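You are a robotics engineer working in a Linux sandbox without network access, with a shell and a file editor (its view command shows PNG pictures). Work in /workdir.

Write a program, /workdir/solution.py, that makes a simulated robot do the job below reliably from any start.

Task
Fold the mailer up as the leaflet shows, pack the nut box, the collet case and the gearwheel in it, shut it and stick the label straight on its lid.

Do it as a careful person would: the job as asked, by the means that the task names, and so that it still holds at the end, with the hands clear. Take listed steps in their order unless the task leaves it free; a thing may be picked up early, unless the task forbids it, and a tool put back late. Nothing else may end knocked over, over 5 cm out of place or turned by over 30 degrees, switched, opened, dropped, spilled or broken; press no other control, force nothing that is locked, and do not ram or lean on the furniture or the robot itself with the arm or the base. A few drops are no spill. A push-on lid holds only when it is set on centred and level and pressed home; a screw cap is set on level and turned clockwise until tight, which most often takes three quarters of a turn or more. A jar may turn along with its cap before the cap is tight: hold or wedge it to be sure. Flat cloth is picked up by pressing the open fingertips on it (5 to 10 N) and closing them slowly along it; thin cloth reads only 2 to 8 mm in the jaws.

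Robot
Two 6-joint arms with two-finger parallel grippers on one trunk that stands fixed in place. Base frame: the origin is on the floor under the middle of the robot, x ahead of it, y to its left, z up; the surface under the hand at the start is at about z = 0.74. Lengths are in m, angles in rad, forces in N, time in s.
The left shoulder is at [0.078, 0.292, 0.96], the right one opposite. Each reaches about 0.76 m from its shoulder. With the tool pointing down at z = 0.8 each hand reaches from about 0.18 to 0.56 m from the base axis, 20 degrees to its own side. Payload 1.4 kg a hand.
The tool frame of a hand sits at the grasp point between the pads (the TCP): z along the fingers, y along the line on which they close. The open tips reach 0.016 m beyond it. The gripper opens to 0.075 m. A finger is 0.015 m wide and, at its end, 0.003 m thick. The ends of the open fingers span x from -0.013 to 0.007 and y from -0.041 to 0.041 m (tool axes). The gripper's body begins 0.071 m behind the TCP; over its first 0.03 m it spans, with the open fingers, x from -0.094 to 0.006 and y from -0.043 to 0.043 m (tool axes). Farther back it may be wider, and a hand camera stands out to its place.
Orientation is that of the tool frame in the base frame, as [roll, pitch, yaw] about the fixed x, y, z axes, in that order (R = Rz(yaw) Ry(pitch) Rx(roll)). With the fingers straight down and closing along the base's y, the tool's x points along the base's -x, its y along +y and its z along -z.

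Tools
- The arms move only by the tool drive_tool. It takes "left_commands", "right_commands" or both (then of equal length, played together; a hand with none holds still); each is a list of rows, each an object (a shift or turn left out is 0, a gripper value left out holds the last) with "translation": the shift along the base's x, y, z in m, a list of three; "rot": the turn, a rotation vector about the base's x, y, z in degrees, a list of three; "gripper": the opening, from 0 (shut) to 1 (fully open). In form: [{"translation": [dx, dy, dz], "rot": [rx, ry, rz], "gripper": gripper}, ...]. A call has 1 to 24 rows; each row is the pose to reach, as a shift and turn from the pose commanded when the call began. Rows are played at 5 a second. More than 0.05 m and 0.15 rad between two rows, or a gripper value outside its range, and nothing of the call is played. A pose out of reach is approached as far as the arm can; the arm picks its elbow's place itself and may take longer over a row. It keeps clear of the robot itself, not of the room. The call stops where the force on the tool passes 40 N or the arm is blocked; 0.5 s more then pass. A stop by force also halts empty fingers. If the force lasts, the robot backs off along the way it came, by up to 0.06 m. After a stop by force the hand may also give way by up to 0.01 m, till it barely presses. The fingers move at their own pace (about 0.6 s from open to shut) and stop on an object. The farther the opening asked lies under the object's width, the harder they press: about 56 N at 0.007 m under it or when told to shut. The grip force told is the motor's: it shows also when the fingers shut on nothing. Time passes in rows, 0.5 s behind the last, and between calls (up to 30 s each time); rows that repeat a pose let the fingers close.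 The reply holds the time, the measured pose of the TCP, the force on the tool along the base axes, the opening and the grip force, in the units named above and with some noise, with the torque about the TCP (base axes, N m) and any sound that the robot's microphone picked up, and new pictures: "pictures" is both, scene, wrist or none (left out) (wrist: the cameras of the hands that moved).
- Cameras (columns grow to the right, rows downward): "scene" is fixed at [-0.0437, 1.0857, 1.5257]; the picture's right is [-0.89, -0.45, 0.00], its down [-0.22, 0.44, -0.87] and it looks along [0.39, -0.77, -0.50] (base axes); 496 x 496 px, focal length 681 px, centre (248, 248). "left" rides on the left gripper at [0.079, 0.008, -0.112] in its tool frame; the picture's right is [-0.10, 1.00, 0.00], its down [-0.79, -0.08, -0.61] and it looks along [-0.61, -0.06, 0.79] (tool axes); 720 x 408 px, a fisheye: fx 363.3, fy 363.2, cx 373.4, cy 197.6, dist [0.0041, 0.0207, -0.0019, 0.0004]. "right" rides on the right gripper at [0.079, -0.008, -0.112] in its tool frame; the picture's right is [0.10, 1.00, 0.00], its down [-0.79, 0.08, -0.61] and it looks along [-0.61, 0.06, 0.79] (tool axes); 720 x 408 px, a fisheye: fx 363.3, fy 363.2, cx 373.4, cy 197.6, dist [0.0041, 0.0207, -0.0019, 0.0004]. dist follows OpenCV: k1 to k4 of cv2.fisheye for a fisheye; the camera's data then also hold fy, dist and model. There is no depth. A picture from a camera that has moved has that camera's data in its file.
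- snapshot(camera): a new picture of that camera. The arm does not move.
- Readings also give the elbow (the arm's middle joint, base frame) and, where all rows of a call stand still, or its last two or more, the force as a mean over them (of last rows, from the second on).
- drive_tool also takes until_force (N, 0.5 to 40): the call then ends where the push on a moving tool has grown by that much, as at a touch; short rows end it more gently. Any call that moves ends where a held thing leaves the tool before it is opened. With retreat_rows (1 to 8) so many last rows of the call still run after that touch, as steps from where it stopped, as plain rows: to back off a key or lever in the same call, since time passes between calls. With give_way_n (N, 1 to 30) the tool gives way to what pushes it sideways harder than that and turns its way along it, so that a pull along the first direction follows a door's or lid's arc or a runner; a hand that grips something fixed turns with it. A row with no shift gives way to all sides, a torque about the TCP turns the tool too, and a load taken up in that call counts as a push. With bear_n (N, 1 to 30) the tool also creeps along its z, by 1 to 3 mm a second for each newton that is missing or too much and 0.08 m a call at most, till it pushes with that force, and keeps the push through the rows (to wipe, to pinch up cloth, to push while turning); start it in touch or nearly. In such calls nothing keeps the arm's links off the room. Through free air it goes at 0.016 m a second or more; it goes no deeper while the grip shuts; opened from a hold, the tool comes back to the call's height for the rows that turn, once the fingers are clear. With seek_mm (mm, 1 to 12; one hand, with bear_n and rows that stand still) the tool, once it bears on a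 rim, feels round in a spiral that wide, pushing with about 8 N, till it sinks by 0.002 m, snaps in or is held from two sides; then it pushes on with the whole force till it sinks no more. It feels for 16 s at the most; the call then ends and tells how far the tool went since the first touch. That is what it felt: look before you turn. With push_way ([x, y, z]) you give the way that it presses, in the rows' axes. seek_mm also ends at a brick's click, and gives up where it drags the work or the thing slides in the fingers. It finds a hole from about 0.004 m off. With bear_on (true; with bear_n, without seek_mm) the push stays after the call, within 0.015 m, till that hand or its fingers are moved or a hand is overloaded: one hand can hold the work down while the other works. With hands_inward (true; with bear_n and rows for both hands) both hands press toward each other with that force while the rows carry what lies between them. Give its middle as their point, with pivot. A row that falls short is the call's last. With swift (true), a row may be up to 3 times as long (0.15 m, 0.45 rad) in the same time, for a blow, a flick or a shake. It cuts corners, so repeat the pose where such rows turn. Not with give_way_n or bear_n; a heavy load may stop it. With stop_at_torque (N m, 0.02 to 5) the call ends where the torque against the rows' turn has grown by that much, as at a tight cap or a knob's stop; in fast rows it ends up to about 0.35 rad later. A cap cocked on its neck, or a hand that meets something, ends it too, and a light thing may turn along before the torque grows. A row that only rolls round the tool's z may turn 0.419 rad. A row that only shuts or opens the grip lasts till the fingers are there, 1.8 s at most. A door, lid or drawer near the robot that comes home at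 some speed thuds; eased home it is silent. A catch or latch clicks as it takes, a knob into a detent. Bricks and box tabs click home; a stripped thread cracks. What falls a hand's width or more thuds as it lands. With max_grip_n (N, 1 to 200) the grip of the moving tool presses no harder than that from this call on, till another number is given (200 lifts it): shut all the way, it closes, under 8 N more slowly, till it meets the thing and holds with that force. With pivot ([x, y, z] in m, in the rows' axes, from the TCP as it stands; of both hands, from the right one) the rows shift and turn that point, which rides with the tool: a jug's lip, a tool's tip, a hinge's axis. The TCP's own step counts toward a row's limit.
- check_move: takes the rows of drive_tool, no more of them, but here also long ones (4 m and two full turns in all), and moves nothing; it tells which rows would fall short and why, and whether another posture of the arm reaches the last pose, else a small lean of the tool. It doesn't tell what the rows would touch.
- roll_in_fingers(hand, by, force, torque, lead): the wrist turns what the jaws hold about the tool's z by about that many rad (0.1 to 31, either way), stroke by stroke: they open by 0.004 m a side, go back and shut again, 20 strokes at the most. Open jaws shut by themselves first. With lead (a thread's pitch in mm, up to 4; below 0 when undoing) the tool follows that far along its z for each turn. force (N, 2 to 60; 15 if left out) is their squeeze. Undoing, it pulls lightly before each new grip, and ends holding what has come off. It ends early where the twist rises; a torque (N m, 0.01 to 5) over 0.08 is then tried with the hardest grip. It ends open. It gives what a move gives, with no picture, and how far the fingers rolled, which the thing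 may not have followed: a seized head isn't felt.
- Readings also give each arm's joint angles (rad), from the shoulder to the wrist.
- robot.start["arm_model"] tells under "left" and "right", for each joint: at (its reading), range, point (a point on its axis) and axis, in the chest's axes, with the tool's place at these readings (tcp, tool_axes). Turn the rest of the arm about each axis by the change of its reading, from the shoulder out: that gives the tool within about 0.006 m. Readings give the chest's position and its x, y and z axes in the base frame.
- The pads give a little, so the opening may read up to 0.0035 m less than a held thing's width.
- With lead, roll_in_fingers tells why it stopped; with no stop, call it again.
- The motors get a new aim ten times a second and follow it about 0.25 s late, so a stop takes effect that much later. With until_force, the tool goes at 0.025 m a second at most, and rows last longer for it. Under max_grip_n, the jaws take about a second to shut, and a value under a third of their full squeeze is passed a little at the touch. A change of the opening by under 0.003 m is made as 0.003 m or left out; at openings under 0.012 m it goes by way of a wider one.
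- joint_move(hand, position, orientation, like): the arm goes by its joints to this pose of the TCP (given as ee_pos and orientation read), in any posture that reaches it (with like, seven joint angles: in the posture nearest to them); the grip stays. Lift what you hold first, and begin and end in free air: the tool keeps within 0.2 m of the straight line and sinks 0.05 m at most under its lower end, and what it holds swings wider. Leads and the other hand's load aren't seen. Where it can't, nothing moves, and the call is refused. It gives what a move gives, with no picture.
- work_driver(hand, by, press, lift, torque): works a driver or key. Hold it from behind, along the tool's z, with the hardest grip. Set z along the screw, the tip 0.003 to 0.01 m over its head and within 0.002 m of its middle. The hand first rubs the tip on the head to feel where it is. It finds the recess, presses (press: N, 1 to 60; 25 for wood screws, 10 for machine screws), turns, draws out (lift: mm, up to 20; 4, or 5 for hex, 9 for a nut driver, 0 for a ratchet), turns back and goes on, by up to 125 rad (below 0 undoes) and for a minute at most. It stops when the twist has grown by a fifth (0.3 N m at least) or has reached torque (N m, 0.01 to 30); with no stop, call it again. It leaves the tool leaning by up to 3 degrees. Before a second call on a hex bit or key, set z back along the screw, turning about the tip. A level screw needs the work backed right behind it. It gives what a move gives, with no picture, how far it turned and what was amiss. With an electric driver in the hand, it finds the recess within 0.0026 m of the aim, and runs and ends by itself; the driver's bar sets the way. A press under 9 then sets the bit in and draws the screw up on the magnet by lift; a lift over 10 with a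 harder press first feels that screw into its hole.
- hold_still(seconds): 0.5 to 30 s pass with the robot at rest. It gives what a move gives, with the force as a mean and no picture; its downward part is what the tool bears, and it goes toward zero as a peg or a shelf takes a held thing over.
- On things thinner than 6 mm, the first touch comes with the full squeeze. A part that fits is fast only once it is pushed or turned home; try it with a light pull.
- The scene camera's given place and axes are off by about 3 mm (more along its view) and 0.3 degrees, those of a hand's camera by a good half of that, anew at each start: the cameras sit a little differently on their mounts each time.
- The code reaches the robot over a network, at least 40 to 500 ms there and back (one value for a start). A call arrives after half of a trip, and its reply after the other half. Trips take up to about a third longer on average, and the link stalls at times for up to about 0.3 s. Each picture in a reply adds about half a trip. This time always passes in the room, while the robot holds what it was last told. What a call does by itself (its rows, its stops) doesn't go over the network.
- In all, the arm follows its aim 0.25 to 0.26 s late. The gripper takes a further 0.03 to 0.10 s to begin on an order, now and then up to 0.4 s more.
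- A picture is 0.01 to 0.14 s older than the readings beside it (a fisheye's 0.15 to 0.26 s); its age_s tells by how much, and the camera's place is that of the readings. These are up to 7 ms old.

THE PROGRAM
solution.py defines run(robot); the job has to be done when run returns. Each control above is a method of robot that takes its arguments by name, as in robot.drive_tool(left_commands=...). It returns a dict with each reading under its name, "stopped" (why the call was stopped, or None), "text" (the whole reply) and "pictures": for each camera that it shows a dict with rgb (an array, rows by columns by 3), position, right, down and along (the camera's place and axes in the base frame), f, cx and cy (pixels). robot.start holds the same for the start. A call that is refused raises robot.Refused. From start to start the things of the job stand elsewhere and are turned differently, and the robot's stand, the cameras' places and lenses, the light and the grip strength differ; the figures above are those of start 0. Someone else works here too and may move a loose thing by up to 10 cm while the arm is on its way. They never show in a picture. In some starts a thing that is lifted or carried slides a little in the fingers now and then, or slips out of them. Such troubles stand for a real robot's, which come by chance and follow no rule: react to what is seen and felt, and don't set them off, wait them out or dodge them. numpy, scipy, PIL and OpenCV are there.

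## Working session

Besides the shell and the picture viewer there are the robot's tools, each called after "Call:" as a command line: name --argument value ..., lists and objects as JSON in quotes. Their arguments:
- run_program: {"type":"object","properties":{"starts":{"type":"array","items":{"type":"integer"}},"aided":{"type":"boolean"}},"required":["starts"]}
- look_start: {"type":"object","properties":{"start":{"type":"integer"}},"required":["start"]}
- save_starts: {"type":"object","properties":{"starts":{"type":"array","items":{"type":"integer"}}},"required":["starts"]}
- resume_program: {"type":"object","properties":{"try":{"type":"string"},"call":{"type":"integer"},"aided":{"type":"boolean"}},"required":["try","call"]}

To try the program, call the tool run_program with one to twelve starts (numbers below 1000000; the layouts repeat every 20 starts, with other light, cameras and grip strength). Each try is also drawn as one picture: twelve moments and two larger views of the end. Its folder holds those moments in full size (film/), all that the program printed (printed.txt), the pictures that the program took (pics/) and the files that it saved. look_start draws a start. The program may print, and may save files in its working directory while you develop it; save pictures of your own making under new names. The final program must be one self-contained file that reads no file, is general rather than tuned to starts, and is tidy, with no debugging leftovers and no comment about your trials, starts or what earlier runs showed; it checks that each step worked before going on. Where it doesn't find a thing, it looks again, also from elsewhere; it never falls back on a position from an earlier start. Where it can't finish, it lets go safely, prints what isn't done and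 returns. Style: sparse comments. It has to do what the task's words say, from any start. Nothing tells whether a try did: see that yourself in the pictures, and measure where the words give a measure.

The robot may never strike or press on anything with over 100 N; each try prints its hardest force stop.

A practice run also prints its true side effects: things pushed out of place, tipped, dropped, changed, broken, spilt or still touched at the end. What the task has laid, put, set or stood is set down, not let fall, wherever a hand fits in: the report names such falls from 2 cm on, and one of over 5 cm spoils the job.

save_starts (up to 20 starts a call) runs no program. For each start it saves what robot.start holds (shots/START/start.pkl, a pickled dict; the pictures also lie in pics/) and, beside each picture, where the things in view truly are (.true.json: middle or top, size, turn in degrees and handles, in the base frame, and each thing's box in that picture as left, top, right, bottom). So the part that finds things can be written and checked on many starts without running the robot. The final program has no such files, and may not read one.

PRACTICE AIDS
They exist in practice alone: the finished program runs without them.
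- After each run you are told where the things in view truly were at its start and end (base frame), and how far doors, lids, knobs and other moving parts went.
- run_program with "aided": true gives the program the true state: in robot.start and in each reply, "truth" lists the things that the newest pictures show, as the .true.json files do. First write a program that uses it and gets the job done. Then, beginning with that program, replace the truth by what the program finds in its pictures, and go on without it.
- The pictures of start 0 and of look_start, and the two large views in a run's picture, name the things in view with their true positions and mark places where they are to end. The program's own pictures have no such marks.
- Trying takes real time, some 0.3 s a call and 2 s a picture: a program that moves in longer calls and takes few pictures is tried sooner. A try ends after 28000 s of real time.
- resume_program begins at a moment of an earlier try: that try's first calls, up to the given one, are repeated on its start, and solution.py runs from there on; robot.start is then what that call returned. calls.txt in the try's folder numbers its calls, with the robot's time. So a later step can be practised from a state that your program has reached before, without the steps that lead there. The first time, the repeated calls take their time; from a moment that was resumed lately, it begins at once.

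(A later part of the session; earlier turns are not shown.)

```bash
cd /workdir/sol; cat p3.py
```

```text
# ---------------------------------------------------------------- hands at the bench

ZERO = np.zeros(3)
RAIL = np.array([4, 0, -65.0])
CAMERA = np.array([79, 0, -112.0])
SHUT_FINGERS = np.array([(x, y, z) for z in range(16, -45, -2)
                         for x in np.linspace(np.interp(z, [-44, -20, 0, 16], [-75, -42, -22, -9]), 4, 7)
                         for y in np.interp(z, [-44, -20, 0, 16], [17, 10, 6, 3]) * np.array([1, -1])])
LABEL_HEIGHT = 66
# The bench as it lies round the dispenser: front edge, foot of the leaflet, and the blocks to keep clear of.
BENCH_EDGE, LEAFLET = -320, np.array([-25, 365, 0])
FIXTURES = [(pose(), (-43, -30, 60), (45, 30, 68)), (pose(), (-12, -40, 0), (60, 40, 66)),
            (pose(), (60, -42, 0), (148, 42, 82)), (pose(), (180, -900, 0), (400, 900, 900)),
            (pose(), (-400, -900, 0), (180, -270, 110)), (pose(LEAFLET, ry(27)), (0, 0, 0), (150, 420, 298))]
# Where the fingertips stand for a look at the mailer: x, y, z, inward yaw and pitch.
STANDS = [(-50, 130, 170, 0, 10), (-20, 170, 170, 65, 20), (-30, 60, 250, 0, 0), (-90, 150, 130, 35, 15)]


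class Edge:
    """Poses that put a finger on the free edge of a panel, which leaves its hinge toward an azimuth."""

    def __init__(self, hands, arm, hinge, azimuth, length, pitch):
        self.hands, self.arm, self.hinge, self.axes = hands, arm, np.r_[hinge, 0], rz(azimuth)
        self.length, self.turn = length, pitched(90 if azimuth < 0 else -90, pitch)
        self.offset = np.zeros(3)

    def way(self, angle):
        return self.axes @ [cos(angle), 0, sin(angle)]

    def at(self, angle, lean, opening, depth=0, out=0, up=0, inset=0):
        """Open jaws touch with the pad of the outer finger, shut ones with their back."""
        R = self.axes @ ry(lean) @ self.turn
        y = np.sign(self.way(0) @ R[:, 1]) * (opening / 2 if opening else -3 - 0.19 * depth)
        point = self.hinge + (self.length - inset) * self.way(angle) + out * self.way(0) + up * UP + self.offset
        return self.hands.place(self.arm, point, R, [4 - depth / 3, y, 16 - depth])

    def settle(self, way):
        """Take the place where the finger has come to rest as the true one along this way."""
        self.offset -= way * np.clip(way @ self.hands.lag(self.arm), -7, 7)

    def force(self, angle, push, lift=0):
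        """A push toward the hinge, aimed at the holding hand so that the blank does not turn."""
        force = lift * self.way(angle + 90) - push * self.way(angle)
        ahead, aside, _ = (self.hands.held - self.hinge - self.length * self.way(angle)) @ self.axes
        return force + self.axes[:, 1] * (self.way(0) @ force) * aside / ahead


class Hands:
    """Looking, moving and the basic handling of card. Points and forces are in the mailer's frame."""

    def __init__(self, robot):
        self.body = Body(robot)
        self.left, self.right = self.arms = self.body.arms
        self.eye = Tracker(self.arms)
        self.frame, self.folds = on_table(400, 0), self.eye.folds
        self.bench, self.loose, self.latched = None, {}, []
        self.holder = self.held = self.hold_pose = None

    def place(self, arm, point, R, contact=TIP):
        arm.contact = np.array(contact, float)
        return self.frame @ pose(point - R @ arm.contact, R)

    def tip_at(self, arm, x, y, z, yaw, pitch, roll=0):
        """The lowest corner of the fingertips is at height z."""
        R = pitched(yaw, pitch, roll)
        return self.place(arm, [x, y, z + 9 * abs(R[2, 0]) + 2 * abs(R[2, 1])], R)

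    def shifted(self, T, *shift):
        return pose(self.frame[:3, :3] @ shift) @ T

    def lag(self, arm):
        return arm.lag() @ self.frame[:3, :3]

    def plan(self, arm, path=None, force=None, opening=None):
        path = [arm.goal] if path is None else path if isinstance(path, list) else [path]
        return path, force if force is None else np.array(force, float) @ self.frame[:3, :3].T, opening

    def go(self, arm, path=None, force=None, opening=None, **options):
        self.body.move({arm: self.plan(arm, path, force, opening)}, **options)

    def blocks(self, margin=15, without=()):
        found = [block(pose(), (-200, -470, 0), (165, 470, 848), margin / 2),
                 block(pose(), (-200, -200, 0), (130, 200, 1500), margin)]
        if 'table' not in without:
            found.append(block(pose(), (0, -900, 0), (1000, 900, TABLE), margin + 5))
        if self.bench is not None:
            found += [block(self.bench @ T, low, high, margin + 5) for T, low, high in FIXTURES]
        found += [block(T, SHAPES[name].min(0) * [1, 1, 0], SHAPES[name].max(0) * [1, 1, 0] + 17 * UP, margin)
                  for name, T in self.loose.items() if name not in without]
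        if 'mailer' not in without:
            found += [block(T, [*PANELS[name][3].min(0), 0], [*PANELS[name][3].max(0), CARD], margin)
                      for name, T in unfold(self.frame, self.folds).items()]
        return found

    def tightness(self, arm, poses, opening, blocks):
        """Positive where the arm lacks reach or room at one of these poses."""
        Q, miss = map(np.array, zip(*map(arm.posture, poses)))
        slack = min((Q - arm.limits[:, 0]).min(), (arm.limits[:, 1] - Q).min(), Q[:, 2].min() - 0.4)
        return max(self.body.intrusion(arm, Q, opening, blocks).max(), 100 * (0.1 - slack) + miss.max())

    def first_free(self, arm, poses, opening, blocks):
        return next((G for G in poses if self.tightness(arm, [G], opening, blocks) <= 0), None)

    def travel(self, arm, G, opening=0, hold=1, **options):
        """Go through free air; with no opening given, the grip stays."""
        self.body.get_in_step(arm)
        path, excess = self.body.route(arm, G, max(opening or 0, arm.opening), self.blocks())
        if excess > 16:
            raise Trouble(f'the {arm.name} hand has no free way')
        self.go(arm, path, [ZERO], opening, hold=hold, **options)

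    def stand_by(self, arm):
        spots = (pose([x, self.frame[1, 3] + arm.side * y, 990], pitched(-arm.side * 15, 0))
                 for y in (270, 220, 330, 170) for x in (300, 260, 340))
        G = self.first_free(arm, spots, 0, self.blocks(25))
        if G is not None and gap(G, arm.goal)[0] > 30:
            self.travel(arm, G, hold=0)

    def snap(self, arm):
        return View(arm, self.body.call('snapshot', camera=arm.name)['pictures'][arm.name])

    def see(self, view, flat=False):
        """Take in one picture of the mailer."""
        before = [arm.pose() for arm in self.arms]
        for hinge in self.latched:
            self.eye.expect(hinge, 90, 0.7)
        seen = self.eye.observe_flat(view) if flat else self.eye.observe([view])
        for arm, T in zip(self.arms, before):
            arm.goal = arm.pose() @ inv(T) @ arm.goal
        self.frame, self.folds = self.eye.frame, self.eye.folds
        return seen

    def expect(self, **folds):
        """Each hinge is given its likely angle after the next action, and the doubt about that."""
        for name, (angle, doubt) in folds.items():
            self.eye.expect(name.replace('_', ' '), angle, doubt)

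    def look(self, arm, *hinges, first=0):
        """Look at the mailer, and again from elsewhere while it or one of these hinges stays in doubt."""
        self.eye.unsettle(*((2, 1, 1.5) if self.holder else (5, 2.5, 1.5)))
        self.folds, seen = self.eye.folds, False
        for x, y, z, yaw, pitch in [STANDS[first]] + STANDS[:first] + STANDS[first + 1:]:
            tries = (self.tip_at(arm, x + dx, arm.side * y, z + dz, -arm.side * yaw, pitch)
                     for dx, dz in ((0, 0), (-30, 20), (30, 20), (0, 50)))
            G = self.first_free(arm, tries, 0, self.blocks())
            if G is None:
                continue
            self.travel(arm, G, hold=2)
            seen |= self.see(self.snap(arm))
            if seen and all(self.eye.doubt_of(hinge) < 3.5 for hinge in hinges):
                return
        if not seen:
            raise Trouble('the mailer cannot be made out')

    def look_at(self, arm, point, distance, nth=0):
        """A picture with this point of the room well clear of the fingers, or None if no pose allows it."""
        offset = CAMERA + distance * np.array([-sin(19), 0, cos(19)])
        turns = [(0, 5), (45, 5), (0, 25), (90, 5), (0, -12), (45, 25), (45, -12), (-35, 10), (0, 40)]
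        G = self.first_free(arm, (pose(point - R @ offset, R) for R in (pitched(-arm.side * yaw, pitch)
                                  for yaw, pitch in turns[nth:] + turns[:nth])), 0, self.blocks())
        if G is not None:
            self.travel(arm, G, hold=2)
            return self.snap(arm)

    def take_hold(self, arm, point):
        self.holder, self.held, self.hold_pose = arm, np.r_[point, 0], arm.goal

    def holds_at(self, arm, G):
        return self.holder is arm and gap(self.hold_pose, G)[0] < 9

    def release(self):
        arm, self.holder = self.holder, None
        if arm:
            arm.torque = ZERO
            self.go(arm, force=ZERO, hold=2)
            if arm.opening > 1.2:
                self.go(arm, opening=32, hold=3)
            self.go(arm, back(arm.goal, 45, 35))

    def back_off(self):
        """Let go of whatever is held and draw both hands into free air."""
        self.holder = None
        for arm in self.arms:
            arm.torque = ZERO
            for way in ((45, 30), (0, 60), (30, 0), (0, 40)):
                if self.body.intrusion(arm, arm.ik(arm.goal, arm.q)[0], arm.opening, self.blocks(10))[0] <= 0:
                    break
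                try:
                    self.go(arm, None, [ZERO], arm.opening + 14 if arm.opening > 1.2 else None, hold=3)
                    self.go(arm, back(arm.goal, *way), step=12)
                except Trouble:
                    continue

    def press(self, arm, x, y, yaw, pitch, force=22):
        """Hold the mailer down with the shut fingertips."""
        G = lambda z: self.tip_at(arm, x, y, z, yaw, pitch)
        if self.holds_at(arm, G(3)):
            return
        self.release()
        self.travel(arm, back(G(32), 20), hold=0, max_grip_n=30)
        self.go(arm, G(10), hold=1)
        T, J = arm.jacobian(arm.q)
        lever = np.abs(J[2, 3:] + np.cross(J[3:, 3:].T, T[:3, :3] @ TIP)[:, 2]).max()
        self.go(arm, G(3), -4 * UP, step=1.5)
        self.go(arm, G(3), -min(force, 4000 / lever) * UP, hold=5)
        self.take_hold(arm, (x, y))

    def pinch(self, arm, force):
        self.go(arm, opening=0, hold=5, max_grip_n=force)
        if arm.opening < 1.2:
            raise Trouble(f'the {arm.name} hand has missed the card')

    def touch(self, arm, panel, x, y, R, folds, gap=0):
        """The shut fingers against a panel's outer face with their tip over (x, y); also the way they push."""
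        T = unfold(pose(), {**self.folds, **folds})[panel]
        tip = apply(T, [x, y, 0])
        P = apply(inv(T), tip + (SHUT_FINGERS - TIP) @ R.T)
        cell = np.clip(P[:, :2] + 300.5, 0, 599).astype(int)
        deepest = P[PANEL_MAP[cell[:, 0], cell[:, 1]] == list(PANELS).index(panel), 2].max()
        return self.place(arm, tip - T[:3, 2] * (deepest + gap), R), T[:3, 2]

    def follow(self, arm, path, angles, push, most, extra=lambda a: 0, size=3, gain=0.15, within=6, tries=3):
        """Push along an arc, a piece at a time and harder where the hand trails. path gives pose and direction."""
        for i in range(0, len(angles), size):
            piece = angles[i:i + size]
            for _ in range(tries):
                poses, ways = zip(*map(path, piece))
                self.go(arm, list(poses), [push * way + extra(a) for a, way in zip(piece, ways)], hold=1)
                lag, piece = self.lag(arm) @ ways[-1], piece[-1:]
                push = np.clip(push + gain * max(lag, -8), 0.5, most)
                if lag < within:
                    break
            if lag > 25:
                raise Trouble('a panel does not give way')

    def overfold(self, arm, path, angles):
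        """Bend a wall far enough for its crease to stay."""
        self.follow(arm, path, angles, 4, 12, size=len(angles), gain=0.7, within=1, tries=5)
        self.body.wait(8)

    def pry(self, arm, hinge, azimuth, length, pitch, top):
        """Lift a flat panel a little, by the friction of one pad on its edge."""
        edge, down = Edge(self, arm, hinge, azimuth, length, pitch), -4 * UP
        G = lambda angle, out=0, up=0: edge.at(angle, 12, 40, 0, out, up)
        self.travel(arm, G(0, 9, 35), 40, hold=0, max_grip_n=40)
        self.go(arm, G(0, 6, 6), hold=1)
        self.go(arm, G(0, 6), down, hold=1, step=1)
        edge.settle(UP)
        self.go(arm, [G(0, 4), G(0, 1)], edge.force(0, 7) + down, hold=3, step=1.5)
        edge.settle(edge.way(0))
        angles = [0, 1, 3, 6, *range(10, top + 1, 5)]
        self.go(arm, [G(a) for a in angles], [edge.force(a, 7, 1 + a / 40) for a in angles], hold=1)
        self.body.wait(2)
        self.go(arm, G(top), ZERO, hold=1)
        self.go(arm, [G(top * (1 - k / 8), 2 + 3 * k) for k in range(5)] + [G(top / 2, 20, 35)])

    def swing(self, arm, hinge, length, start, top, lean, push, deep, seconds):
        """Take a side panel by its free edge with the shut fingers and push it round."""
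        edge, flat = Edge(self, arm, hinge, arm.side * 90, length, 21), start < 6
        depth = min(length * sin(start) + 1.5, deep)
        down, out, inward = -3 * UP * (depth < deep), 5 if flat else 10, 5 if flat else 3.5

        def G(angle, out=0, up=0):
            over = angle > 103 - lean(angle)
            return edge.at(angle, lean(angle), 0, 0 if over else depth, out, up, depth if over else 0)

        self.travel(arm, G(start, out + 6, 35), hold=0, max_grip_n=20)
        self.go(arm, G(start, out, 5), hold=1)
        if depth < deep:
            self.go(arm, G(start, out), down, hold=1, step=1)
            edge.settle(UP)
        self.go(arm, [G(start, out - 1), G(start, 2)], edge.force(0, inward) + 0.6 * down, hold=2, step=1.5)
        if flat:
            edge.settle(edge.way(0))
        angles = [start, start + 2, start + 5, *np.arange(start + 10, top - 2, 5), top]
        self.follow(arm, lambda a: (G(a), edge.way(a + 90)), angles, push, 7, size=4,
                    extra=lambda a: edge.force(a, np.interp(a, [min(start, 44), 45, 65], [inward, 2, 0])))
        self.body.wait(seconds)
        rest = 0.62 * top - 14
        self.go(arm, [G(a) for a in np.linspace(top, rest, 6)] + [G(rest, 10, 3), G(rest, 20, 50)], [ZERO])

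    def fold_in(self, arm, path, start, top, push, most, come, leave):
        """Push a flap of the lid round by its face, far enough to stay at a right angle."""
        G = path(start, 13)[0]
        self.travel(arm, self.shifted(G, *come), hold=0, max_grip_n=20)
        self.go(arm, G, hold=1)
        self.follow(arm, path, [start, *np.arange(start + 5, top - 5, 10), top], push, most)
        self.body.wait(5)
        self.go(arm, [path(a)[0] for a in (150, 130, 110, 95, 80)] + [path(75, 8)[0]], [ZERO], step=20)
        self.go(arm, self.shifted(arm.goal, *leave))
```

```bash
cd /workdir/sol; head -c 29000 p4.py
```

```text
# ---------------------------------------------------------------- the job

WIDTHS = {'gearwheel': 39, 'nut box': 36, 'collet case': 38}
BERTHS = {'gearwheel': 0, 'collet case': -44, 'nut box': 44}
LID_TOP = 68


def room_map():
    """Distance from the flat blank and from the patches where the left hand comes down beside it."""
    taken = PANEL_MAP >= 0
    taken[300 - 50:300 + 5, 300:300 + 245] = taken[300 - 105:300 + 105, 300:300 + 150] = True
    return cv2.distanceTransform(np.uint8(~taken), cv2.DIST_L2, 5)


ROOM = room_map()


def side_folds(name, outer, rolled):
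    """A side's three hinges when its outer wall is raised and the inner one is rolled over by these angles."""
    top = np.interp(rolled, [0, 50, 120, 150, 180], [0, 4, 25, 50, 90])
    return {name + ' outer': outer, name + ' top': top, name + ' inner': rolled - top}


class Job(Hands):
    def __init__(self, robot):
        super().__init__(robot)
        self.start, self.packed, self.label = robot.start, [], 'on the dispenser'

    def steps(self):
        """Each step as (what it is, test that it is done, action, most actions)."""
        at_least = lambda hinge, angle: lambda: self.folds[hinge] >= angle
        yield 'finding the things', self.knows_bench, self.survey, 3
        yield 'clearing the bench for the blank', lambda: not self.in_the_way(), self.clear_bench, 7
        yield 'raising the front wall', at_least('front', 70), self.raise_front, 7
        yield 'raising the back wall', at_least('back', 70), self.raise_back, 8
        for arm in (self.right, self.left):
            for wall in ('back', 'front'):
                ear = f'{arm.name} {wall} ear'
                yield f'folding the {ear} in', at_least(ear, 68), partial(self.fold_ear, arm, wall), 4
            yield (f'folding the {arm.name} side', lambda: arm.name + ' outer' in self.latched,
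                   partial(self.fold_side, arm), 14)
        for name in BERTHS:
            yield f'packing the {name}', lambda: name in self.packed, partial(self.pack, name), 6
        yield 'folding the flap', at_least('flap', 72), self.fold_flap, 4
        for arm in self.arms:
            yield f'folding the {arm.name} wing', at_least(arm.name + ' wing', 80), partial(self.fold_wing, arm), 4
        yield 'shutting the lid', at_least('lid', 85), self.shut_lid, 4
        yield 'sticking the label on', lambda: self.label == 'on the lid', self.stick_label, 4

    def achieve(self, done, action, most):
        for _ in range(most):
            if done():
                return True
            try:
                action()
            except Trouble:
                self.start_afresh()
        return done()

    def start_afresh(self):
        self.back_off()
        self.eye.unsettle(10, 5, 4)
        for arm in (self.right, self.left):
            try:
                self.stand_by(arm.other)
                if self.knows_bench():
                    self.look(arm, first=1)
            except Trouble:
                self.back_off()

    # Finding things and making room

    def knows_bench(self):
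        return self.bench is not None and len(self.loose) + len(self.packed) == len(ITEMS)

    def note_things(self, view):
        for name in ITEMS:
            found = None if name in self.packed else find_thing(view, name, TABLE, self.on_bench)
            if found is not None:
                self.loose[name] = found
        if view.arm is self.right:
            found = find_thing(view, 'label', TABLE + LABEL_HEIGHT, lambda p: -400 < p[1] - self.frame[1, 3] < -80)
            if found is not None:
                self.bench = on_table(*found[:2, 3])

    def on_bench(self, point):
        return 150 < point[0] < 640 and -100 < point[1] - self.frame[1, 3] < 750

    def survey(self):
        """Find the blank, the items and the label, and learn from the pictures how the arms truly stand."""
        for arm in (self.right, self.left):
            view = self.snap(arm)
            if arm.opening > 70:
                self.eye.check_mount(view)
            if self.see(view, flat=True):
                self.note_things(view)
        for arm in (self.right, self.left):
            self.stand_by(arm.other)
            for x, y, z, yaw, pitch in ((-60, 150, 220, -10, 10), (-30, 120, 150, 70, 15), (-70, 40, 110, 20, 15)):
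                centre = np.clip(self.frame[:2, 3], (340, -200), (440, 100))
                G = pose([*centre + (x, arm.side * y), TABLE + z], pitched(-arm.side * yaw, pitch))
                if self.tightness(arm, [G], 0, self.blocks()) <= 0:
                    self.travel(arm, G, hold=2)
                    view = self.snap(arm)
                    if self.see(view, flat=True):
                        self.note_things(view)
        self.stand_by(self.left)
        for y in (-200, -320, -100):
            if self.bench is None:
                self.travel(self.right, pose([320, self.frame[1, 3] + y, 1000], pitched(0, 25)), hold=2)
                self.note_things(self.snap(self.right))
        self.stand_by(self.right)
        for name in ITEMS:
            if name not in self.loose:
                self.find_item(name)

    def find_item(self, name):
        """Look where it was last seen, then all over the left half of the bench."""
        last = self.loose.pop(name, None)
        spots = [] if last is None else [(last[:3, 3], 220)]
        spots += [([x, self.frame[1, 3] + y, TABLE], 330) for x in (300, 420) for y in (280, 460, 130)]
        for point, distance in spots:
            view = self.look_at(self.left, point, distance)
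            if view is not None:
                self.note_things(view)
            if name in self.loose:
                return self.loose[name]
        raise Trouble(f'the {name} is not to be seen')

    def spot(self, stage):
        """Where the mailer has to stand, between the robot's body, the wall, the dispenser and the leaflet."""
        x, y = self.bench[:2, 3]
        flat = min(370, x - 105)
        return {'front': on_table(max(flat, x + BENCH_EDGE + 132), y + 230), 'back': on_table(flat, y + 230),
                'right': on_table(370, y + 230), 'left': on_table(370, y + np.interp(x, [460, 510], [150, 230])),
                'lid': on_table(385, y + np.interp(x, [460, 510], [190, 230]))}[stage]

    def room_for(self, name, T):
        """How far an item at this pose stays from everywhere the blank is going to be."""
        stops = [self.frame] + [self.spot(stage) for stage in ('front', 'back', 'right', 'left')]
        frames = [between(a, b, u) for a, b in zip(stops, stops[1:]) for u in np.linspace(0, 1, 6)]
        P = np.vstack([apply(inv(frame) @ T, SHAPES[name]) for frame in frames])
        return ROOM[tuple(np.clip(P[:, :2] + 300, 0, 599).astype(int).T)].min()

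    def in_the_way(self):
        return sorted((name for name, T in self.loose.items() if self.room_for(name, T) < 12),
                      key=lambda name: -self.loose[name][1, 3])

    def clear_bench(self):
        name = self.in_the_way()[0]
        self.stand_by(self.right)
        self.find_item(name)
        self.park(name)

    def grasp_pose(self, T, yaw, pitch):
        R = pitched(heading(T) + yaw, pitch)
        return pose(T[:3, 3] + (7 + 9 * sin(abs(pitch))) * UP - R @ TIP, R)

    def grasps(self, name, T, pitches):
        """The turns and pitches with which the left hand can take an item at this pose."""
        blocks = self.blocks(6, ('table', name))
        yaws = sorted(range(0, 360, 20 if name == 'gearwheel' else 180), key=lambda a: -cos(heading(T) + a + 55))
        for pitch in pitches:
            for yaw in yaws:
                G = self.grasp_pose(T, yaw, pitch)
                if self.tightness(self.left, [G, back(G, 0, 45)], 62, blocks) <= 0:
                    yield yaw, pitch

    def pick(self, name, yaw, pitch):
        arm, T = self.left, self.loose[name]
        self.travel(arm, back(self.grasp_pose(T, yaw, pitch), 0, 45), 62, hold=2, max_grip_n=20)
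        again = find_thing(self.snap(arm), name, TABLE, self.on_bench)
        if again is not None:
            again = min(again, again @ pose(ZERO, rz(180)), key=lambda found: gap(found, T)[1])
            if max(gap(again, T)) > 15:
                raise Trouble(f'the {name} has been moved')
            T = again
        G = self.grasp_pose(T, yaw, pitch)
        self.go(arm, [back(G, 0, 25), G], hold=2, step=8)
        self.go(arm, opening=0, hold=6)
        self.check_grip(name)
        self.go(arm, back(G, 0, 35), step=12)
        self.check_grip(name)

    def check_grip(self, name):
        if abs(self.left.opening - WIDTHS[name] + 1.5) > 5:
            raise Trouble(f'the {name} is not in the fingers')

    def park(self, name):
        """Put an item on the nearest free spot, turned so that it can be packed from there."""
        arm, T = self.left, self.loose[name]
        x, y = self.bench[:2, 3]
        spots = [on_table(a, b, -70) for a in np.arange(max(x + BENCH_EDGE + 50, 250), x - 75, 20)
                 for b in np.arange(y + 440, y + 730, 20)]
        others = [other[:3, 3] for key, other in self.loose.items() if key != name]
        spots = [S for S in spots if cdist([S[:3, 3]], others or [ZERO]).min() > 80
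                 and (self.latched or self.room_for(name, S) > 25)]
        spots.sort(key=lambda S: gap(S, T)[0])
        target = next((S for S in spots if next(self.grasps(name, S, [35]), None) == (0, 35)), None)
        grasp = next(self.grasps(name, T, (15, 30, 0, -15)), None)
        if target is None or grasp is None:
            raise Trouble(f'there is no room to move the {name}')
        self.pick(name, *grasp)
        G = self.grasp_pose(target, 0, grasp[1])
        del self.loose[name]
        try:
            self.travel(arm, back(G, 0, 35), None, step=20)
            self.check_grip(name)
            self.go(arm, G, hold=2, step=8)
            self.go(arm, opening=arm.opening + 16, hold=3)
            self.go(arm, back(G, 0, 50))
        finally:
            self.loose[name] = on_table(*apply(arm.pose(), TIP)[:2], heading(target))
        self.find_item(name)

    # Moving the mailer

    def bring_to(self, stage):
        spot = self.spot(stage)
        for slack in (1.5, 1, 1.2, 2):
            off = inv(spot) @ self.frame
            if (np.abs([off[0, 3], off[1, 3], heading(off)]) < slack * np.array([8, 12, 5])).all():
                return
            self.release()
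            if self.folds['front'] < 55:
                arm = self.slide(spot)
            else:
                arm = self.left if self.folds['right inner'] > 15 and not self.latched else self.right
                self.stand_by(arm.other)
                self.hold_front(arm, spot)
                self.release()
            self.look(arm)
        raise Trouble('the mailer cannot be brought to its place')

    def slide(self, spot):
        """Take the flat blank lightly between the fingertips of both hands and slide it."""
        def poses(frame, x, out=0, up=0):
            pitch = np.interp(apply(frame, [x, 0, 0])[0], [320, 520], [4, 28])
            return {arm: frame @ inv(self.frame) @ Edge(self, arm, (x, 0), arm.side * 90, 128, pitch).at(0, 14, 0, 0, out, up)
                    for arm in self.arms}

        def both(stations, force, **options):
            self.body.move({arm: self.plan(arm, [poses(frame, x, *rest)[arm] for frame, *rest in stations], force(arm))
                            for arm in self.arms}, **options)

        for arm in self.arms:
            self.stand_by(arm)
        blocks, here = self.blocks(10, ('table', 'mailer')), self.frame
        x = min((78, -78), key=lambda x: max(self.tightness(arm, [poses(frame, x)[arm] for frame in (here, spot)], 0, blocks)
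                                             for arm in self.arms))
        for arm in self.arms:
            self.travel(arm, poses(here, x, 9, 35)[arm], hold=0, max_grip_n=20)
        both([(here, 8, 6)], lambda arm: ZERO, hold=1)
        both([(here, 8)], lambda arm: -2.5 * UP, hold=1, step=1.2)
        both([(here, 4), (here, 0)], lambda arm: (0, -4.5 * arm.side, -1.5), hold=2, step=2)
        self.eye.expect_at(spot, 15, 6)
        turn = (inv(here) @ spot)[:3, :3]
        both([(spot, 0)], lambda arm: turn @ (0, -4.5 * arm.side, -1.5), hold=3, step=5, turn=1.5)
        both([(spot, 2), (spot, 8, 4), (spot, 12, 40)], lambda arm: [ZERO], step=10)
        self.frame = spot
        self.stand_by(self.left)
        return self.right

    def hold_front(self, arm, spot):
        """Pinch the front wall from the side, carry the mailer to this spot and hold it down there."""
        def G(z):
            wall = pose([-51.5, 0, 0], ry(min(self.folds['front'], 90) - 90))
            return self.frame @ wall @ inv(self.frame) @ self.tip_at(arm, 0, arm.side * 45, z, -arm.side * 90, 48)

        if self.holds_at(arm, G(50)):
            return
        self.release()
        self.travel(arm, back(G(85), 20), 40, hold=0, max_grip_n=22)
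        self.go(arm, [back(G(70), 10), G(50)], hold=2, step=15)
        self.pinch(arm, 22)
        self.frame = spot
        self.eye.expect_at(spot, 8, 4)
        self.go(arm, G(52), hold=3, step=10, turn=3)
        self.go(arm, G(50), -(8 if len(self.latched) == 6 else 1) * UP, hold=3)
        self.take_hold(arm, (-51.5, arm.side * 45))

    # Front and back wall

    def raise_front(self):
        self.bring_to('front')
        self.press(self.left, 25, 70, -90, 38)
        arm, start = self.right, self.folds['front']
        if start < 8:
            self.expect(front=(16, 10))
            self.pry(arm, (-51.5, -25), 180, 65, 8, 45)
        else:
            self.expect(front=(78, 28), left_front_ear=(0, 5), right_front_ear=(0, 5))
            edge, depth = Edge(self, arm, (-51.5, -48), 180, 65, 26), np.clip(65 * sin(start) - 3, 2, 22)
            G = lambda angle, out=0, up=1: edge.at(angle, 8, 60, depth, out, up)
            self.travel(arm, G(start, 14, depth + 20), 60, hold=0, max_grip_n=40)
            self.go(arm, G(start, 14), hold=1, step=8)
            self.go(arm, G(start), edge.force(0, 3 + 2 * cos(start)), hold=2)
            angles = np.linspace(start, 78, int((78 - start) / 5) + 2)[1:]
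            self.go(arm, [G(a) for a in angles], [edge.force(a / 2, 3 * cos(a) + 2.5, 1) for a in angles], hold=1)
            face = lambda angle, up=0: edge.at(angle, 8, 60, up=up, inset=15)
            self.overfold(arm, lambda a: (face(a), edge.way(a + 90)), [90, 110, 120, 132, 140, 147])
            self.go(arm, [face(a) for a in (110, 85, 68)], [ZERO], hold=2)
            self.go(arm, face(68, 70))
        self.look(arm, 'front', first=1)

    def raise_back(self):
        self.bring_to('back')
        if self.folds['back'] >= 28:
            self.push_back()
        elif self.folds['right wing'] >= 7:
            self.lift_back()
        else:
            self.stand_by(self.right)
            self.press(self.left, 150, 10, -70, 32)
            self.expect(right_wing=(14, 10))
            self.pry(self.right, (178, -72.5), -90, 55.5, 14, 40)
        self.look(self.right, 'back', 'lid', 'right wing')

    def lift_back(self):
        """Use the right wing as a handle to lift the lid and the back wall."""
        arm, start = self.right, min(self.folds['right wing'], 45)
        self.press(self.left, 150, 10, -70, 32)
        self.expect(right_wing=(10, 18))
        edge, depth = Edge(self, arm, (178, -72.5), -90, 55.5, 14), min(55.5 * sin(start) + 1.5, 25)
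        self.travel(arm, edge.at(start, 12, 40, depth, 12, 35), 40, hold=0, max_grip_n=7)
        self.go(arm, edge.at(start, 12, 40, depth, 10, 5), hold=1)
        self.go(arm, edge.at(start, 12, 40, depth, 10), -3 * UP, hold=1, step=1.5)
        self.go(arm, edge.at(start, 12, 40, depth), edge.force(0, 5) - 2 * UP, hold=2)
        angles = np.linspace(start, 55, 9)[1:]
        self.go(arm, [edge.at(a, np.interp(a, [20, 55], [12, 35]), 40, np.interp(a, [30, 55], [depth, 20])) for a in angles],
                [edge.force(a / 2, np.interp(a, [10, 40], [5, 2]), 0.7) for a in angles], hold=1)
        openings = [40, 28, 17, 6]
        self.go(arm, [edge.at(55, 35, opening, 20, up=1) for opening in openings], [ZERO], openings)
        self.pinch(arm, 7)
        self.press(self.left, -3, 45, -90, 35, 18)
        self.expect(back=(38, 16), lid=(0, 4), right_back_ear=(0, 4), left_back_ear=(0, 4))

        def G(wall, wing, skew):
            along = np.array([-sin(skew), cos(skew), 0])
            T = unfold(pose(), {'back': wall, 'right wing': wing})['right wing']
            return self.place(arm, apply(T, [177, -116, 1.5]), T[:3, :3] @ np.c_[np.cross(UP, along), UP, along], [-3, 0, 8])

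        angles = [2, 5, 8, 12, 16, 20, *range(25, 66, 5), *range(68, 89, 4)]
        self.go(arm, [G(a, np.interp(a, [0, 55, 88], [55, 42, 8]), np.interp(a, [0, 88], [-14, 44])) for a in angles],
                [(1 + a / 100) * np.array([-sin(a), 0, cos(a)]) for a in angles], hold=1)
        self.go(arm, G(88, -3, 44), hold=2, max_grip_n=20)
        self.body.wait(5)
        self.go(arm, [G(80, -3, 44), G(72, 0, 44), G(66, 3, 42)], [ZERO], hold=1)
        self.go(arm, opening=60, hold=2)
        self.go(arm, back(arm.goal, 50))

    def push_back(self):
        """Hook the flap's edge, draw the lid over and stroke down it to the back wall."""
        arm = self.right
        self.press(self.left, 0, 188, -90, 38, 20)
        x, _, z = apply(unfold(pose(), self.folds)['flap'], [273.5, 0, 1.5]) - [51.5, 0, 1.5]
        start, reach = math.degrees(math.atan2(z, x)), math.hypot(x, z)
        self.expect(back=(80, 16), lid=(4, 6), flap=(2, 5), right_back_ear=(0, 5), left_back_ear=(0, 5))
        way = lambda a: np.array([cos(a), 0, sin(a)])

        def G(radius, angle, yaw=0, pitch=0, depth=0):
            return self.place(arm, [51.5, 5, 1.5] + radius * way(angle), pitched(yaw, pitch), [4, 0, 16 - depth])

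        self.travel(arm, G(reach + 23, start + 5, 20, 30), hold=0, max_grip_n=20)
        self.go(arm, G(reach + 18, start, 20, np.interp(start, [40, 75], [34, 22]), 28), hold=1)
        angles = np.linspace(start, 100, 9)
        self.go(arm, [G(reach - (a - start) / 20, a, 20 - (a - start) / 4, np.interp(a, [40, 75, 100], [32, 20, 4]), 28)
                      for a in angles], [0.9 * way(a + 90) - np.interp(a, [50, 80], [1, 0]) * way(a) for a in angles], hold=1)
        stroke = (192, 110), (150, 108), (105, 112), (97, 125), (75, 122), (57, 120)
        self.go(arm, [G(*station) for station in stroke], [1.8 * way(210)], step=12, hold=1)
        self.overfold(arm, lambda a: (G(55, a), way(a + 90)), [125, 130, 136, 142])
        self.go(arm, [G(58, 115), G(65, 95), G(90, 80), G(130, 70, 0, 5), G(190, 66, 0, 15), G(250, 68, 10, 25)],
                [ZERO], step=20)

    # Ears and sides

    def hold_for(self, arm):
        """The other hand holds the mailer down while this one works on its side."""
        self.bring_to(arm.name)
        if arm is self.right:
            return self.press(self.left, -8, 55, -90, 38, 20)
        G = lambda z: self.place(self.right, [-24, -80, z], pitched(0, 41), RAIL)
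        if not self.holds_at(self.right, G(68)):
            self.release()
            self.travel(self.right, back(G(110), 40), 30, hold=0, max_grip_n=22)
            self.go(self.right, [G(100), G(74)], hold=1, step=15)
            self.go(self.right, G(69), -4 * UP, step=1)
            self.pinch(self.right, 22)
            self.right.torque = self.frame[:3, :3] @ [-700, 0, 0]
            self.go(self.right, G(68), (2, 0, -20), hold=5)
            self.take_hold(self.right, (-10, -80))

    def fold_ear(self, arm, wall):
        self.hold_for(arm)
        ear, end = f'{arm.name} {wall} ear', 1 if wall == 'back' else -1
        start, standing = self.folds[ear], self.folds[wall]
        self.eye.expect(ear, 80, 28)
        self.eye.expect(wall, max(standing, 80), 6)

        def path(angle, gap=0):
            if wall == 'front':
                R = leaning(arm.side, np.interp(angle, [0, 60], [115, 92]), 87, 45)
            else:
                R = leaning(arm.side, *(np.interp(angle, [-8, 20, 50, 90, 120, 143], values) for values in (
                    [45, 28, 2, -35, -42, -60], [90, 80, 70, 55, 56, 50], [38, 50, 52, 52, 53, 48])))
            x = 51.5 + np.interp(angle, [45, 130], [13, 21 + 4 * end])
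            folds = {ear: angle, wall: np.interp(angle, [0, 35], [standing, 90])}
            return self.touch(arm, ear, end * x, arm.side * 119, R, folds, gap)

        G = path(start, 10)[0]
        self.travel(arm, back(G, 40, 15), hold=0, max_grip_n=20)
        self.go(arm, G, hold=1, step=15)
        angles = [start] + [a for a in (10, 20, 30, 45, 60, 75, 90, 105, 120, 130, 143) if a > start + 3]
        self.go(arm, [path(a)[0] for a in angles], [path(a)[1] * (0.7 + a / 150) for a in angles], step=8, hold=1)
        self.body.wait(7)
        self.go(arm, [path(a)[0] for a in (120, 100, 80, 68)] + [path(64, 4)[0]], [ZERO], step=20)
        self.go(arm, back(arm.goal, 50, 30))
        self.look(arm, ear, wall)

    def stand_wall(self, arm, wall):
        """Nudge a wall upright; the friction in its crease keeps it there."""
        end, start = 1 if wall == 'back' else -1, self.folds[wall]
        R = leaning(arm.side, 45, 90, 50) if wall == 'back' else leaning(arm.side, 100, 87, 40)
        G = lambda angle, gap=0: self.touch(arm, wall, end * 83.5, arm.side * 70, R, {wall: angle}, gap)[0]
        beside = self.shifted(G(start, 12), 0, arm.side * 50, 10)
        self.travel(arm, beside, hold=0)
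        self.go(arm, G(start, 12), hold=1)
        self.go(arm, [G(start), G(94)], (-1.5 * end, 0, 0), hold=3, step=6)
        self.go(arm, [G(start, 12), beside], [ZERO])
        self.eye.expect(wall, 84, 4)

    def fold_side(self, arm):
        """One action toward a latched side: crease the inner wall, then the outer one, then roll it over."""
        self.hold_for(arm)
        name, s = arm.name, arm.side
        outer, inner = self.folds[name + ' outer'], self.folds[name + ' inner'] + self.folds[name + ' top']
        if inner < 8:
            self.eye.expect(name + ' inner', 20, 12)
            self.pry(arm, (-33, s * 153.5), s * 90, 64.6, 10, 50)
        elif inner < 70 and outer < 8:
            self.eye.expect(name + ' inner', 88, 28)
            self.eye.expect(name + ' top', 5, 2)
            self.swing(arm, (-25, s * 155.1), 63, inner + 1, 170, lambda a: np.interp(a, [90, 150], [25, 10]), 1.2, 18, 6)
        elif outer < 8:
            self.eye.expect(name + ' outer', 20, 12)
            self.swing(arm, (-28, s * 83.2), 72.5, 1, 52, lambda a: 18, 2.5, 22, 2)
        elif outer < 36:
            self.eye.expect(name + ' outer', 50, 14)
            self.swing(arm, (-28, s * 83.2), 72.5, outer + 1, 92, lambda a: 25, 2.5, 24, 6)
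        else:
            for wall in ('back', 'front'):
                if self.folds[wall] < 83:
                    self.stand_wall(arm, wall)
            self.eye.expect(name + ' outer', 55, 14)
            self.eye.expect(name + ' inner', 92, 10)
            self.eye.expect(name + ' top', 15, 12)
            self.roll_over(arm, outer, inner)
            self.latch(arm)
        self.look(arm, name + ' outer', name + ' inner')

    def roll_over(self, arm, outer, rolled):
        """Straddle the side with the open fingers, stand it up and roll the inner wall down."""
        name, s = arm.name, arm.side

        def station(outer, rolled, roll=None, opening=None):
            T = unfold(pose(), side_folds(name, outer, rolled))
            inside, outside = apply(T[name + ' inner'], [8, s * 197, 0]), apply(T[name + ' outer'], [8, s * 131, 0])
            _, y, z = inside - [*outside[:2], min(outside[2], inside[2])]
            roll, opening = roll or math.degrees(math.atan2(z, abs(y))), opening or math.hypot(y, z)
            return self.place(arm, inside + 3 * abs(cos(outer + rolled)) * UP, rx(-s * roll) @ pitched(0, 33),
                              [-3, -s * opening / 2, 16]), opening

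        G = station(outer, rolled, 37, 72)[0]
        self.travel(arm, back(G, 45, 20), 72, hold=0, max_grip_n=20)
        self.go(arm, back(G, 12), hold=1)
        for stations, force in (([(outer, rolled, 37, 72), (outer + 5, rolled + 2)], (0, 0, -0.5)),
                                ([(70, rolled), (90, rolled)], (0, -s * 1.2, -0.5)),
                                ([(90, 130)], (0, -s * 0.7, -1)), ([(90, 150)], (0, 0, -0.5))):
            poses, openings = zip(*(station(*values) for values in stations))
            self.go(arm, [arm.goal, *poses], force, [arm.opening, *openings], hold=2, step=5, turn=5)
        if np.linalg.norm(self.lag(arm)) > 16:
            raise Trouble('the inner wall does not go down')

    def latch(self, arm):
        """Press the ridge with the gripper's rail and squeeze the wall till its tab clicks home."""
        s, clicks = arm.side, self.body.clicks
        G = lambda z, y=82: self.place(arm, [-24, s * y, z], pitched(0, 41), RAIL)
        self.go(arm, self.place(arm, [4, s * 76, 40], pitched(0, 38), [4, 0, 16]), ZERO, 30, hold=1, max_grip_n=4)
        self.go(arm, G(79, 80), hold=1, step=6)
        self.go(arm, opening=21, hold=3)
        self.go(arm, G(71), -4 * UP, step=1, hold=1)
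        self.go(arm, G(70), (3, 0, -18), hold=4)
        self.go(arm, opening=10, hold=6)
        for force in (27, 30, 32, 34, 34):
            for action in (lambda: self.go(arm, G(70), (force / 5, 0, -force), hold=4), lambda: self.body.wait(2),
                           lambda: self.go(arm, opening=20, hold=4), lambda: self.body.wait(2),
                           lambda: self.go(arm, opening=10, hold=6)):
                if self.body.clicks == clicks:
                    action()
        if self.body.clicks > clicks:
            self.latched += [f'{arm.name} {part}' for part in ('outer', 'top', 'inner')]
            for hinge in ('front', 'back', arm.name + ' front ear', arm.name + ' back ear'):
                self.eye.expect(hinge, 89, 1.5)
        self.go(arm, G(76), ZERO, hold=3)
        self.go(arm, opening=30, hold=3)
        self.go(arm, [G(100), back(G(110), 40)])

    # Packing, shutting and labelling

    def pack(self, name):
        arm, y = self.left, BERTHS[name]
        self.release()
        self.bring_to('lid')
        self.stand_by(self.right)
        grasp = next(self.grasps(name, self.find_item(name), [35]), None)
        if grasp is None:
            return self.park(name)
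        self.pick(name, *grasp)
        G = lambda x, z: self.tip_at(arm, x, y, z, 0, 35, 12 * np.sign(y))
        self.travel(arm, self.tip_at(arm, -25, 150, 125, 0, 35), None, hold=0, step=25)
        self.go(arm, [G(-20, 110), G(-10, 85)], step=25)
        self.check_grip(name)
        self.go(arm, [G(-1, 60), G(-1, 16)], hold=2, step=12)
        self.check_grip(name)
        if np.linalg.norm(self.lag(arm)) > 14:
            raise Trouble(f'the {name} does not go down')
        self.go(arm, opening=arm.opening + 9, hold=3)
        self.packed.append(name)
        del self.loose[name]
        self.go(arm, [G(-1, 60), G(-10, 85), G(-20, 110)], step=25)
        self.look(arm)

    def fold_flap(self):
        self.bring_to('lid')
        arm, wing = self.right, self.tip_at(self.left, 50, 98, 122, -90, 50)
        if not self.holds_at(self.left, wing):
            self.release()
            self.travel(self.left, back(wing, 60), 50, hold=0, max_grip_n=22)
            self.go(self.left, wing, hold=2, step=15)
            self.pinch(self.left, 22)
            self.go(self.left, wing, -5 * UP, hold=3)
            self.take_hold(self.left, (50, 98))

        def path(angle, gap=0):
            yaw = np.interp(angle, [0, 90], [5, 25])
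            R = leaning(arm.side, yaw, yaw, np.interp(angle, [0, 60, 110, 150], [30, 26, 36, 52]))
            return self.touch(arm, 'flap', np.interp(angle, [0, 40, 90], [251.5, 257.5, 261.5]), 0, R,
                              {'flap': angle, 'lid': 1}, gap)

        start = self.folds['flap']
        self.expect(flap=(85, 28), lid=(2, 5), left_wing=(0, 5))
        self.fold_in(arm, path, start, 155, 1.8, 5, (0, 0, 40), (-80, -30, 0))
        self.release()
        self.look(arm, 'flap', 'lid', first=1)

    def fold_wing(self, arm):
        wing, s = arm.name + ' wing', arm.side
        self.release()
        self.stand_by(arm)
        self.hold_front(arm.other, self.spot('lid'))
        self.look(arm, 'lid', wing)

        def path(angle, gap=0):
            toward = np.interp(angle, [0, 60, 100, 145], [88, 82, 65, 45])
            R = leaning(s, toward - np.interp(angle, [0, 80], [30, 75]), toward, np.interp(angle, [0, 70, 130], [48, 60, 66]))
            folds = {wing: angle, 'lid': np.interp(angle, [0, 20, 90, 130], [self.folds['lid'], 4, 3, -2])}
            return self.touch(arm, wing, np.interp(angle, [0, 60], [158.5, 147.5]), s * 109.5, R, folds, gap)

        start = self.folds[win
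```

```bash
cd /workdir/sol; tail -c +29001 p4.py
```

```text
g]
        self.eye.expect(wing, 92, 30)
        self.expect(lid=(1, 4))
        self.fold_in(arm, path, start, 166, 2.2, 6, (0, s * 60, 30), (-30, s * 60, 30))
        self.look(arm, wing)

    def shut_lid(self):
        """One hand draws the lid down by its ridge while the other guides the flap behind the front wall."""
        self.release()
        self.bring_to('lid')
        arm, guide = self.left, self.right
        self.stand_by(guide)
        start, flap = self.folds['lid'], self.folds['flap']

        def ridge(lid, up=0):
            yaw = np.interp(lid, [10, 40], [35, 56])
            point = apply(unfold(pose(), {'back': 89, 'lid': lid})['lid'], [217, 8, 0]) + up * UP
            return self.place(arm, point, leaning(1, yaw, yaw, np.interp(lid, [0, 30, 50, 70], [66, 64, 62, 60])), [4, 0, -6])

        def nose(lid, angle, gap=0):
            R = leaning(-1, 62, 62, np.interp(lid + angle, [125, 165], [54, 60]))
            return self.touch(guide, 'flap', np.interp(lid, [50, 64], [261.5, 249.5]), -8, R, {'lid': lid, 'flap': angle}, gap)

        self.expect(lid=(80, 25), flap=(92, 6))
        self.travel(arm, ridge(start, 35), hold=0, max_grip_n=20)
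        self.go(arm, ridge(start, 15), hold=1)
        angles = [start] + [a for a in (3, 6, 10, 15, 20, 25, 30, 35, 40, 46) if a > start]
        self.go(arm, [ridge(a) for a in angles], [(3.1 - a / 55) * np.array([-sin(18), 0, -cos(18)]) for a in angles],
                step=4, hold=1)
        self.folds['lid'] = 46
        G = nose(46, flap, 10)[0]
        self.travel(guide, self.shifted(G, -30, -50, 20), hold=0, max_grip_n=20)
        self.go(guide, G, hold=1)
        stations = (46, flap), (46, 100), (46, 110), (46, 118), (50, 117), (54, 115), (58, 113), (62, 112), (66, 111)
        poses, ways = zip(*(nose(*station) for station in stations))
        self.body.move({arm: self.plan(arm, [ridge(lid) for lid, _ in stations], [(-1, 0, -1.8)]),
                        guide: self.plan(guide, list(poses), 1.3 * np.array(ways))}, step=3, hold=1)
        self.go(guide, self.shifted(guide.goal, -40, -50, 20), [ZERO])
        self.go(arm, [ridge(72), ridge(78)], -2.5 * UP, step=4, hold=1)
        self.go(arm, ridge(78, 15), [ZERO], hold=1)
        self.go(arm, self.tip_at(arm, -35, 0, 110, -28, 30))
        self.press_lid(arm, -35, 0, 10, 4, -28)
        self.look(guide, 'lid', first=1)

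    def press_lid(self, arm, x, y, force, seconds, yaw, stay=False):
        G = lambda z: self.tip_at(arm, x, y, LID_TOP + z, yaw, 30)
        self.go(arm, G(28))
        self.go(arm, G(0), -3 * UP, step=3, hold=1)
        if self.lag(arm)[2] < -9:
            raise Trouble('the lid does not go down')
        self.go(arm, G(0), -force * UP, hold=3)
        self.body.wait(seconds)
        if not stay:
            self.go(arm, G(35), [ZERO])

    def find_label(self, arm, point, height):
        """The label's pose near this point, with its length pointing away from the robot."""
        for nth in range(3):
            view = self.look_at(arm, [*point[:2], height], 230, nth)
            found = view and find_thing(view, 'label', height, lambda p: math.dist(p[:2], point[:2]) < 120)
            if found is not None:
                return pose(found[:3, 3], rz((heading(found) + 90) % 180 - 90))
        return None

    def stick_label(self):
        self.release()
        arm, helper = self.right, self.left
        self.stand_by(helper)
        label = self.find_label(arm, self.bench[:3, 3], TABLE + LABEL_HEIGHT)
        if label is None:
            raise Trouble('the label is not to be seen')
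        R = rz(65) @ ry(-72) @ rz(-90) @ DOWN
        grip = pose([-29, -19, 0] - R @ TIP, R)
        arm.contact = TIP
        self.travel(arm, back(label @ grip, 45), 30, max_grip_n=20)
        self.go(arm, label @ grip, hold=2, step=10)
        self.go(arm, opening=0, hold=5)
        self.go(arm, [label @ pose(shift) @ grip for shift in ((-5, 0, 12), (-12, 0, 30), (-50, 0, 50))], step=4)
        self.label = 'in the hand'
        self.look(helper, 'lid', first=1)
        R = rz(62) @ ry(-74) @ rz(-90) @ DOWN
        G = lambda z, x=0, y=0: self.place(arm, [x - 29, y - 19, LID_TOP + z], R)
        self.travel(arm, G(70, 20, -60), None, hold=0, step=20)
        self.go(arm, G(55, 4, 2), hold=2, step=20)
        self.snap(helper)
        self.go(arm, [G(35, 4, 2), G(20, 1.3, 0.7), G(8), G(4)], hold=1, step=3)
        self.snap(helper)
        self.travel(helper, self.tip_at(helper, 25, 10, LID_TOP + 45, -60, 30), hold=0)
        self.press_lid(helper, 25, 10, 7, 0.5, -60)
        self.press_lid(helper, -5, 12, 7, 0.5, -60, stay=True)
        self.go(arm, opening=12, hold=3)
        self.go(arm, [G(10), G(10, -5, -40)], step=2)
        self.go(arm, G(60, -10, -80))
        self.go(helper, back(helper.goal, 0, 35), [ZERO])
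        self.stand_by(arm)
        for x, y in ((-32, -20), (-34, 14), (0, -15), (30, -18)):
            self.press_lid(helper, x, y, 7, 0.5, -45)
        self.look(helper, 'lid')
        label = self.find_label(helper, self.frame[:3, 3], TABLE + LID_TOP)
        if label is not None:
            self.label = 'on the lid'

    def finish(self):
        self.back_off()
        for arm in self.arms:
            self.stand_by(arm)


def run(robot):
    job = Job(robot)
    try:
        for what, done, action, most in job.steps():
            if not job.achieve(done, action, most):
                print(f'Not done: {what}, and all that follows.')
                break
        else:
            print('The mailer is folded, packed, shut and labelled.')
        job.finish()
    except (Trouble, robot.Refused) as trouble:
        print('Stopped:', trouble)
```

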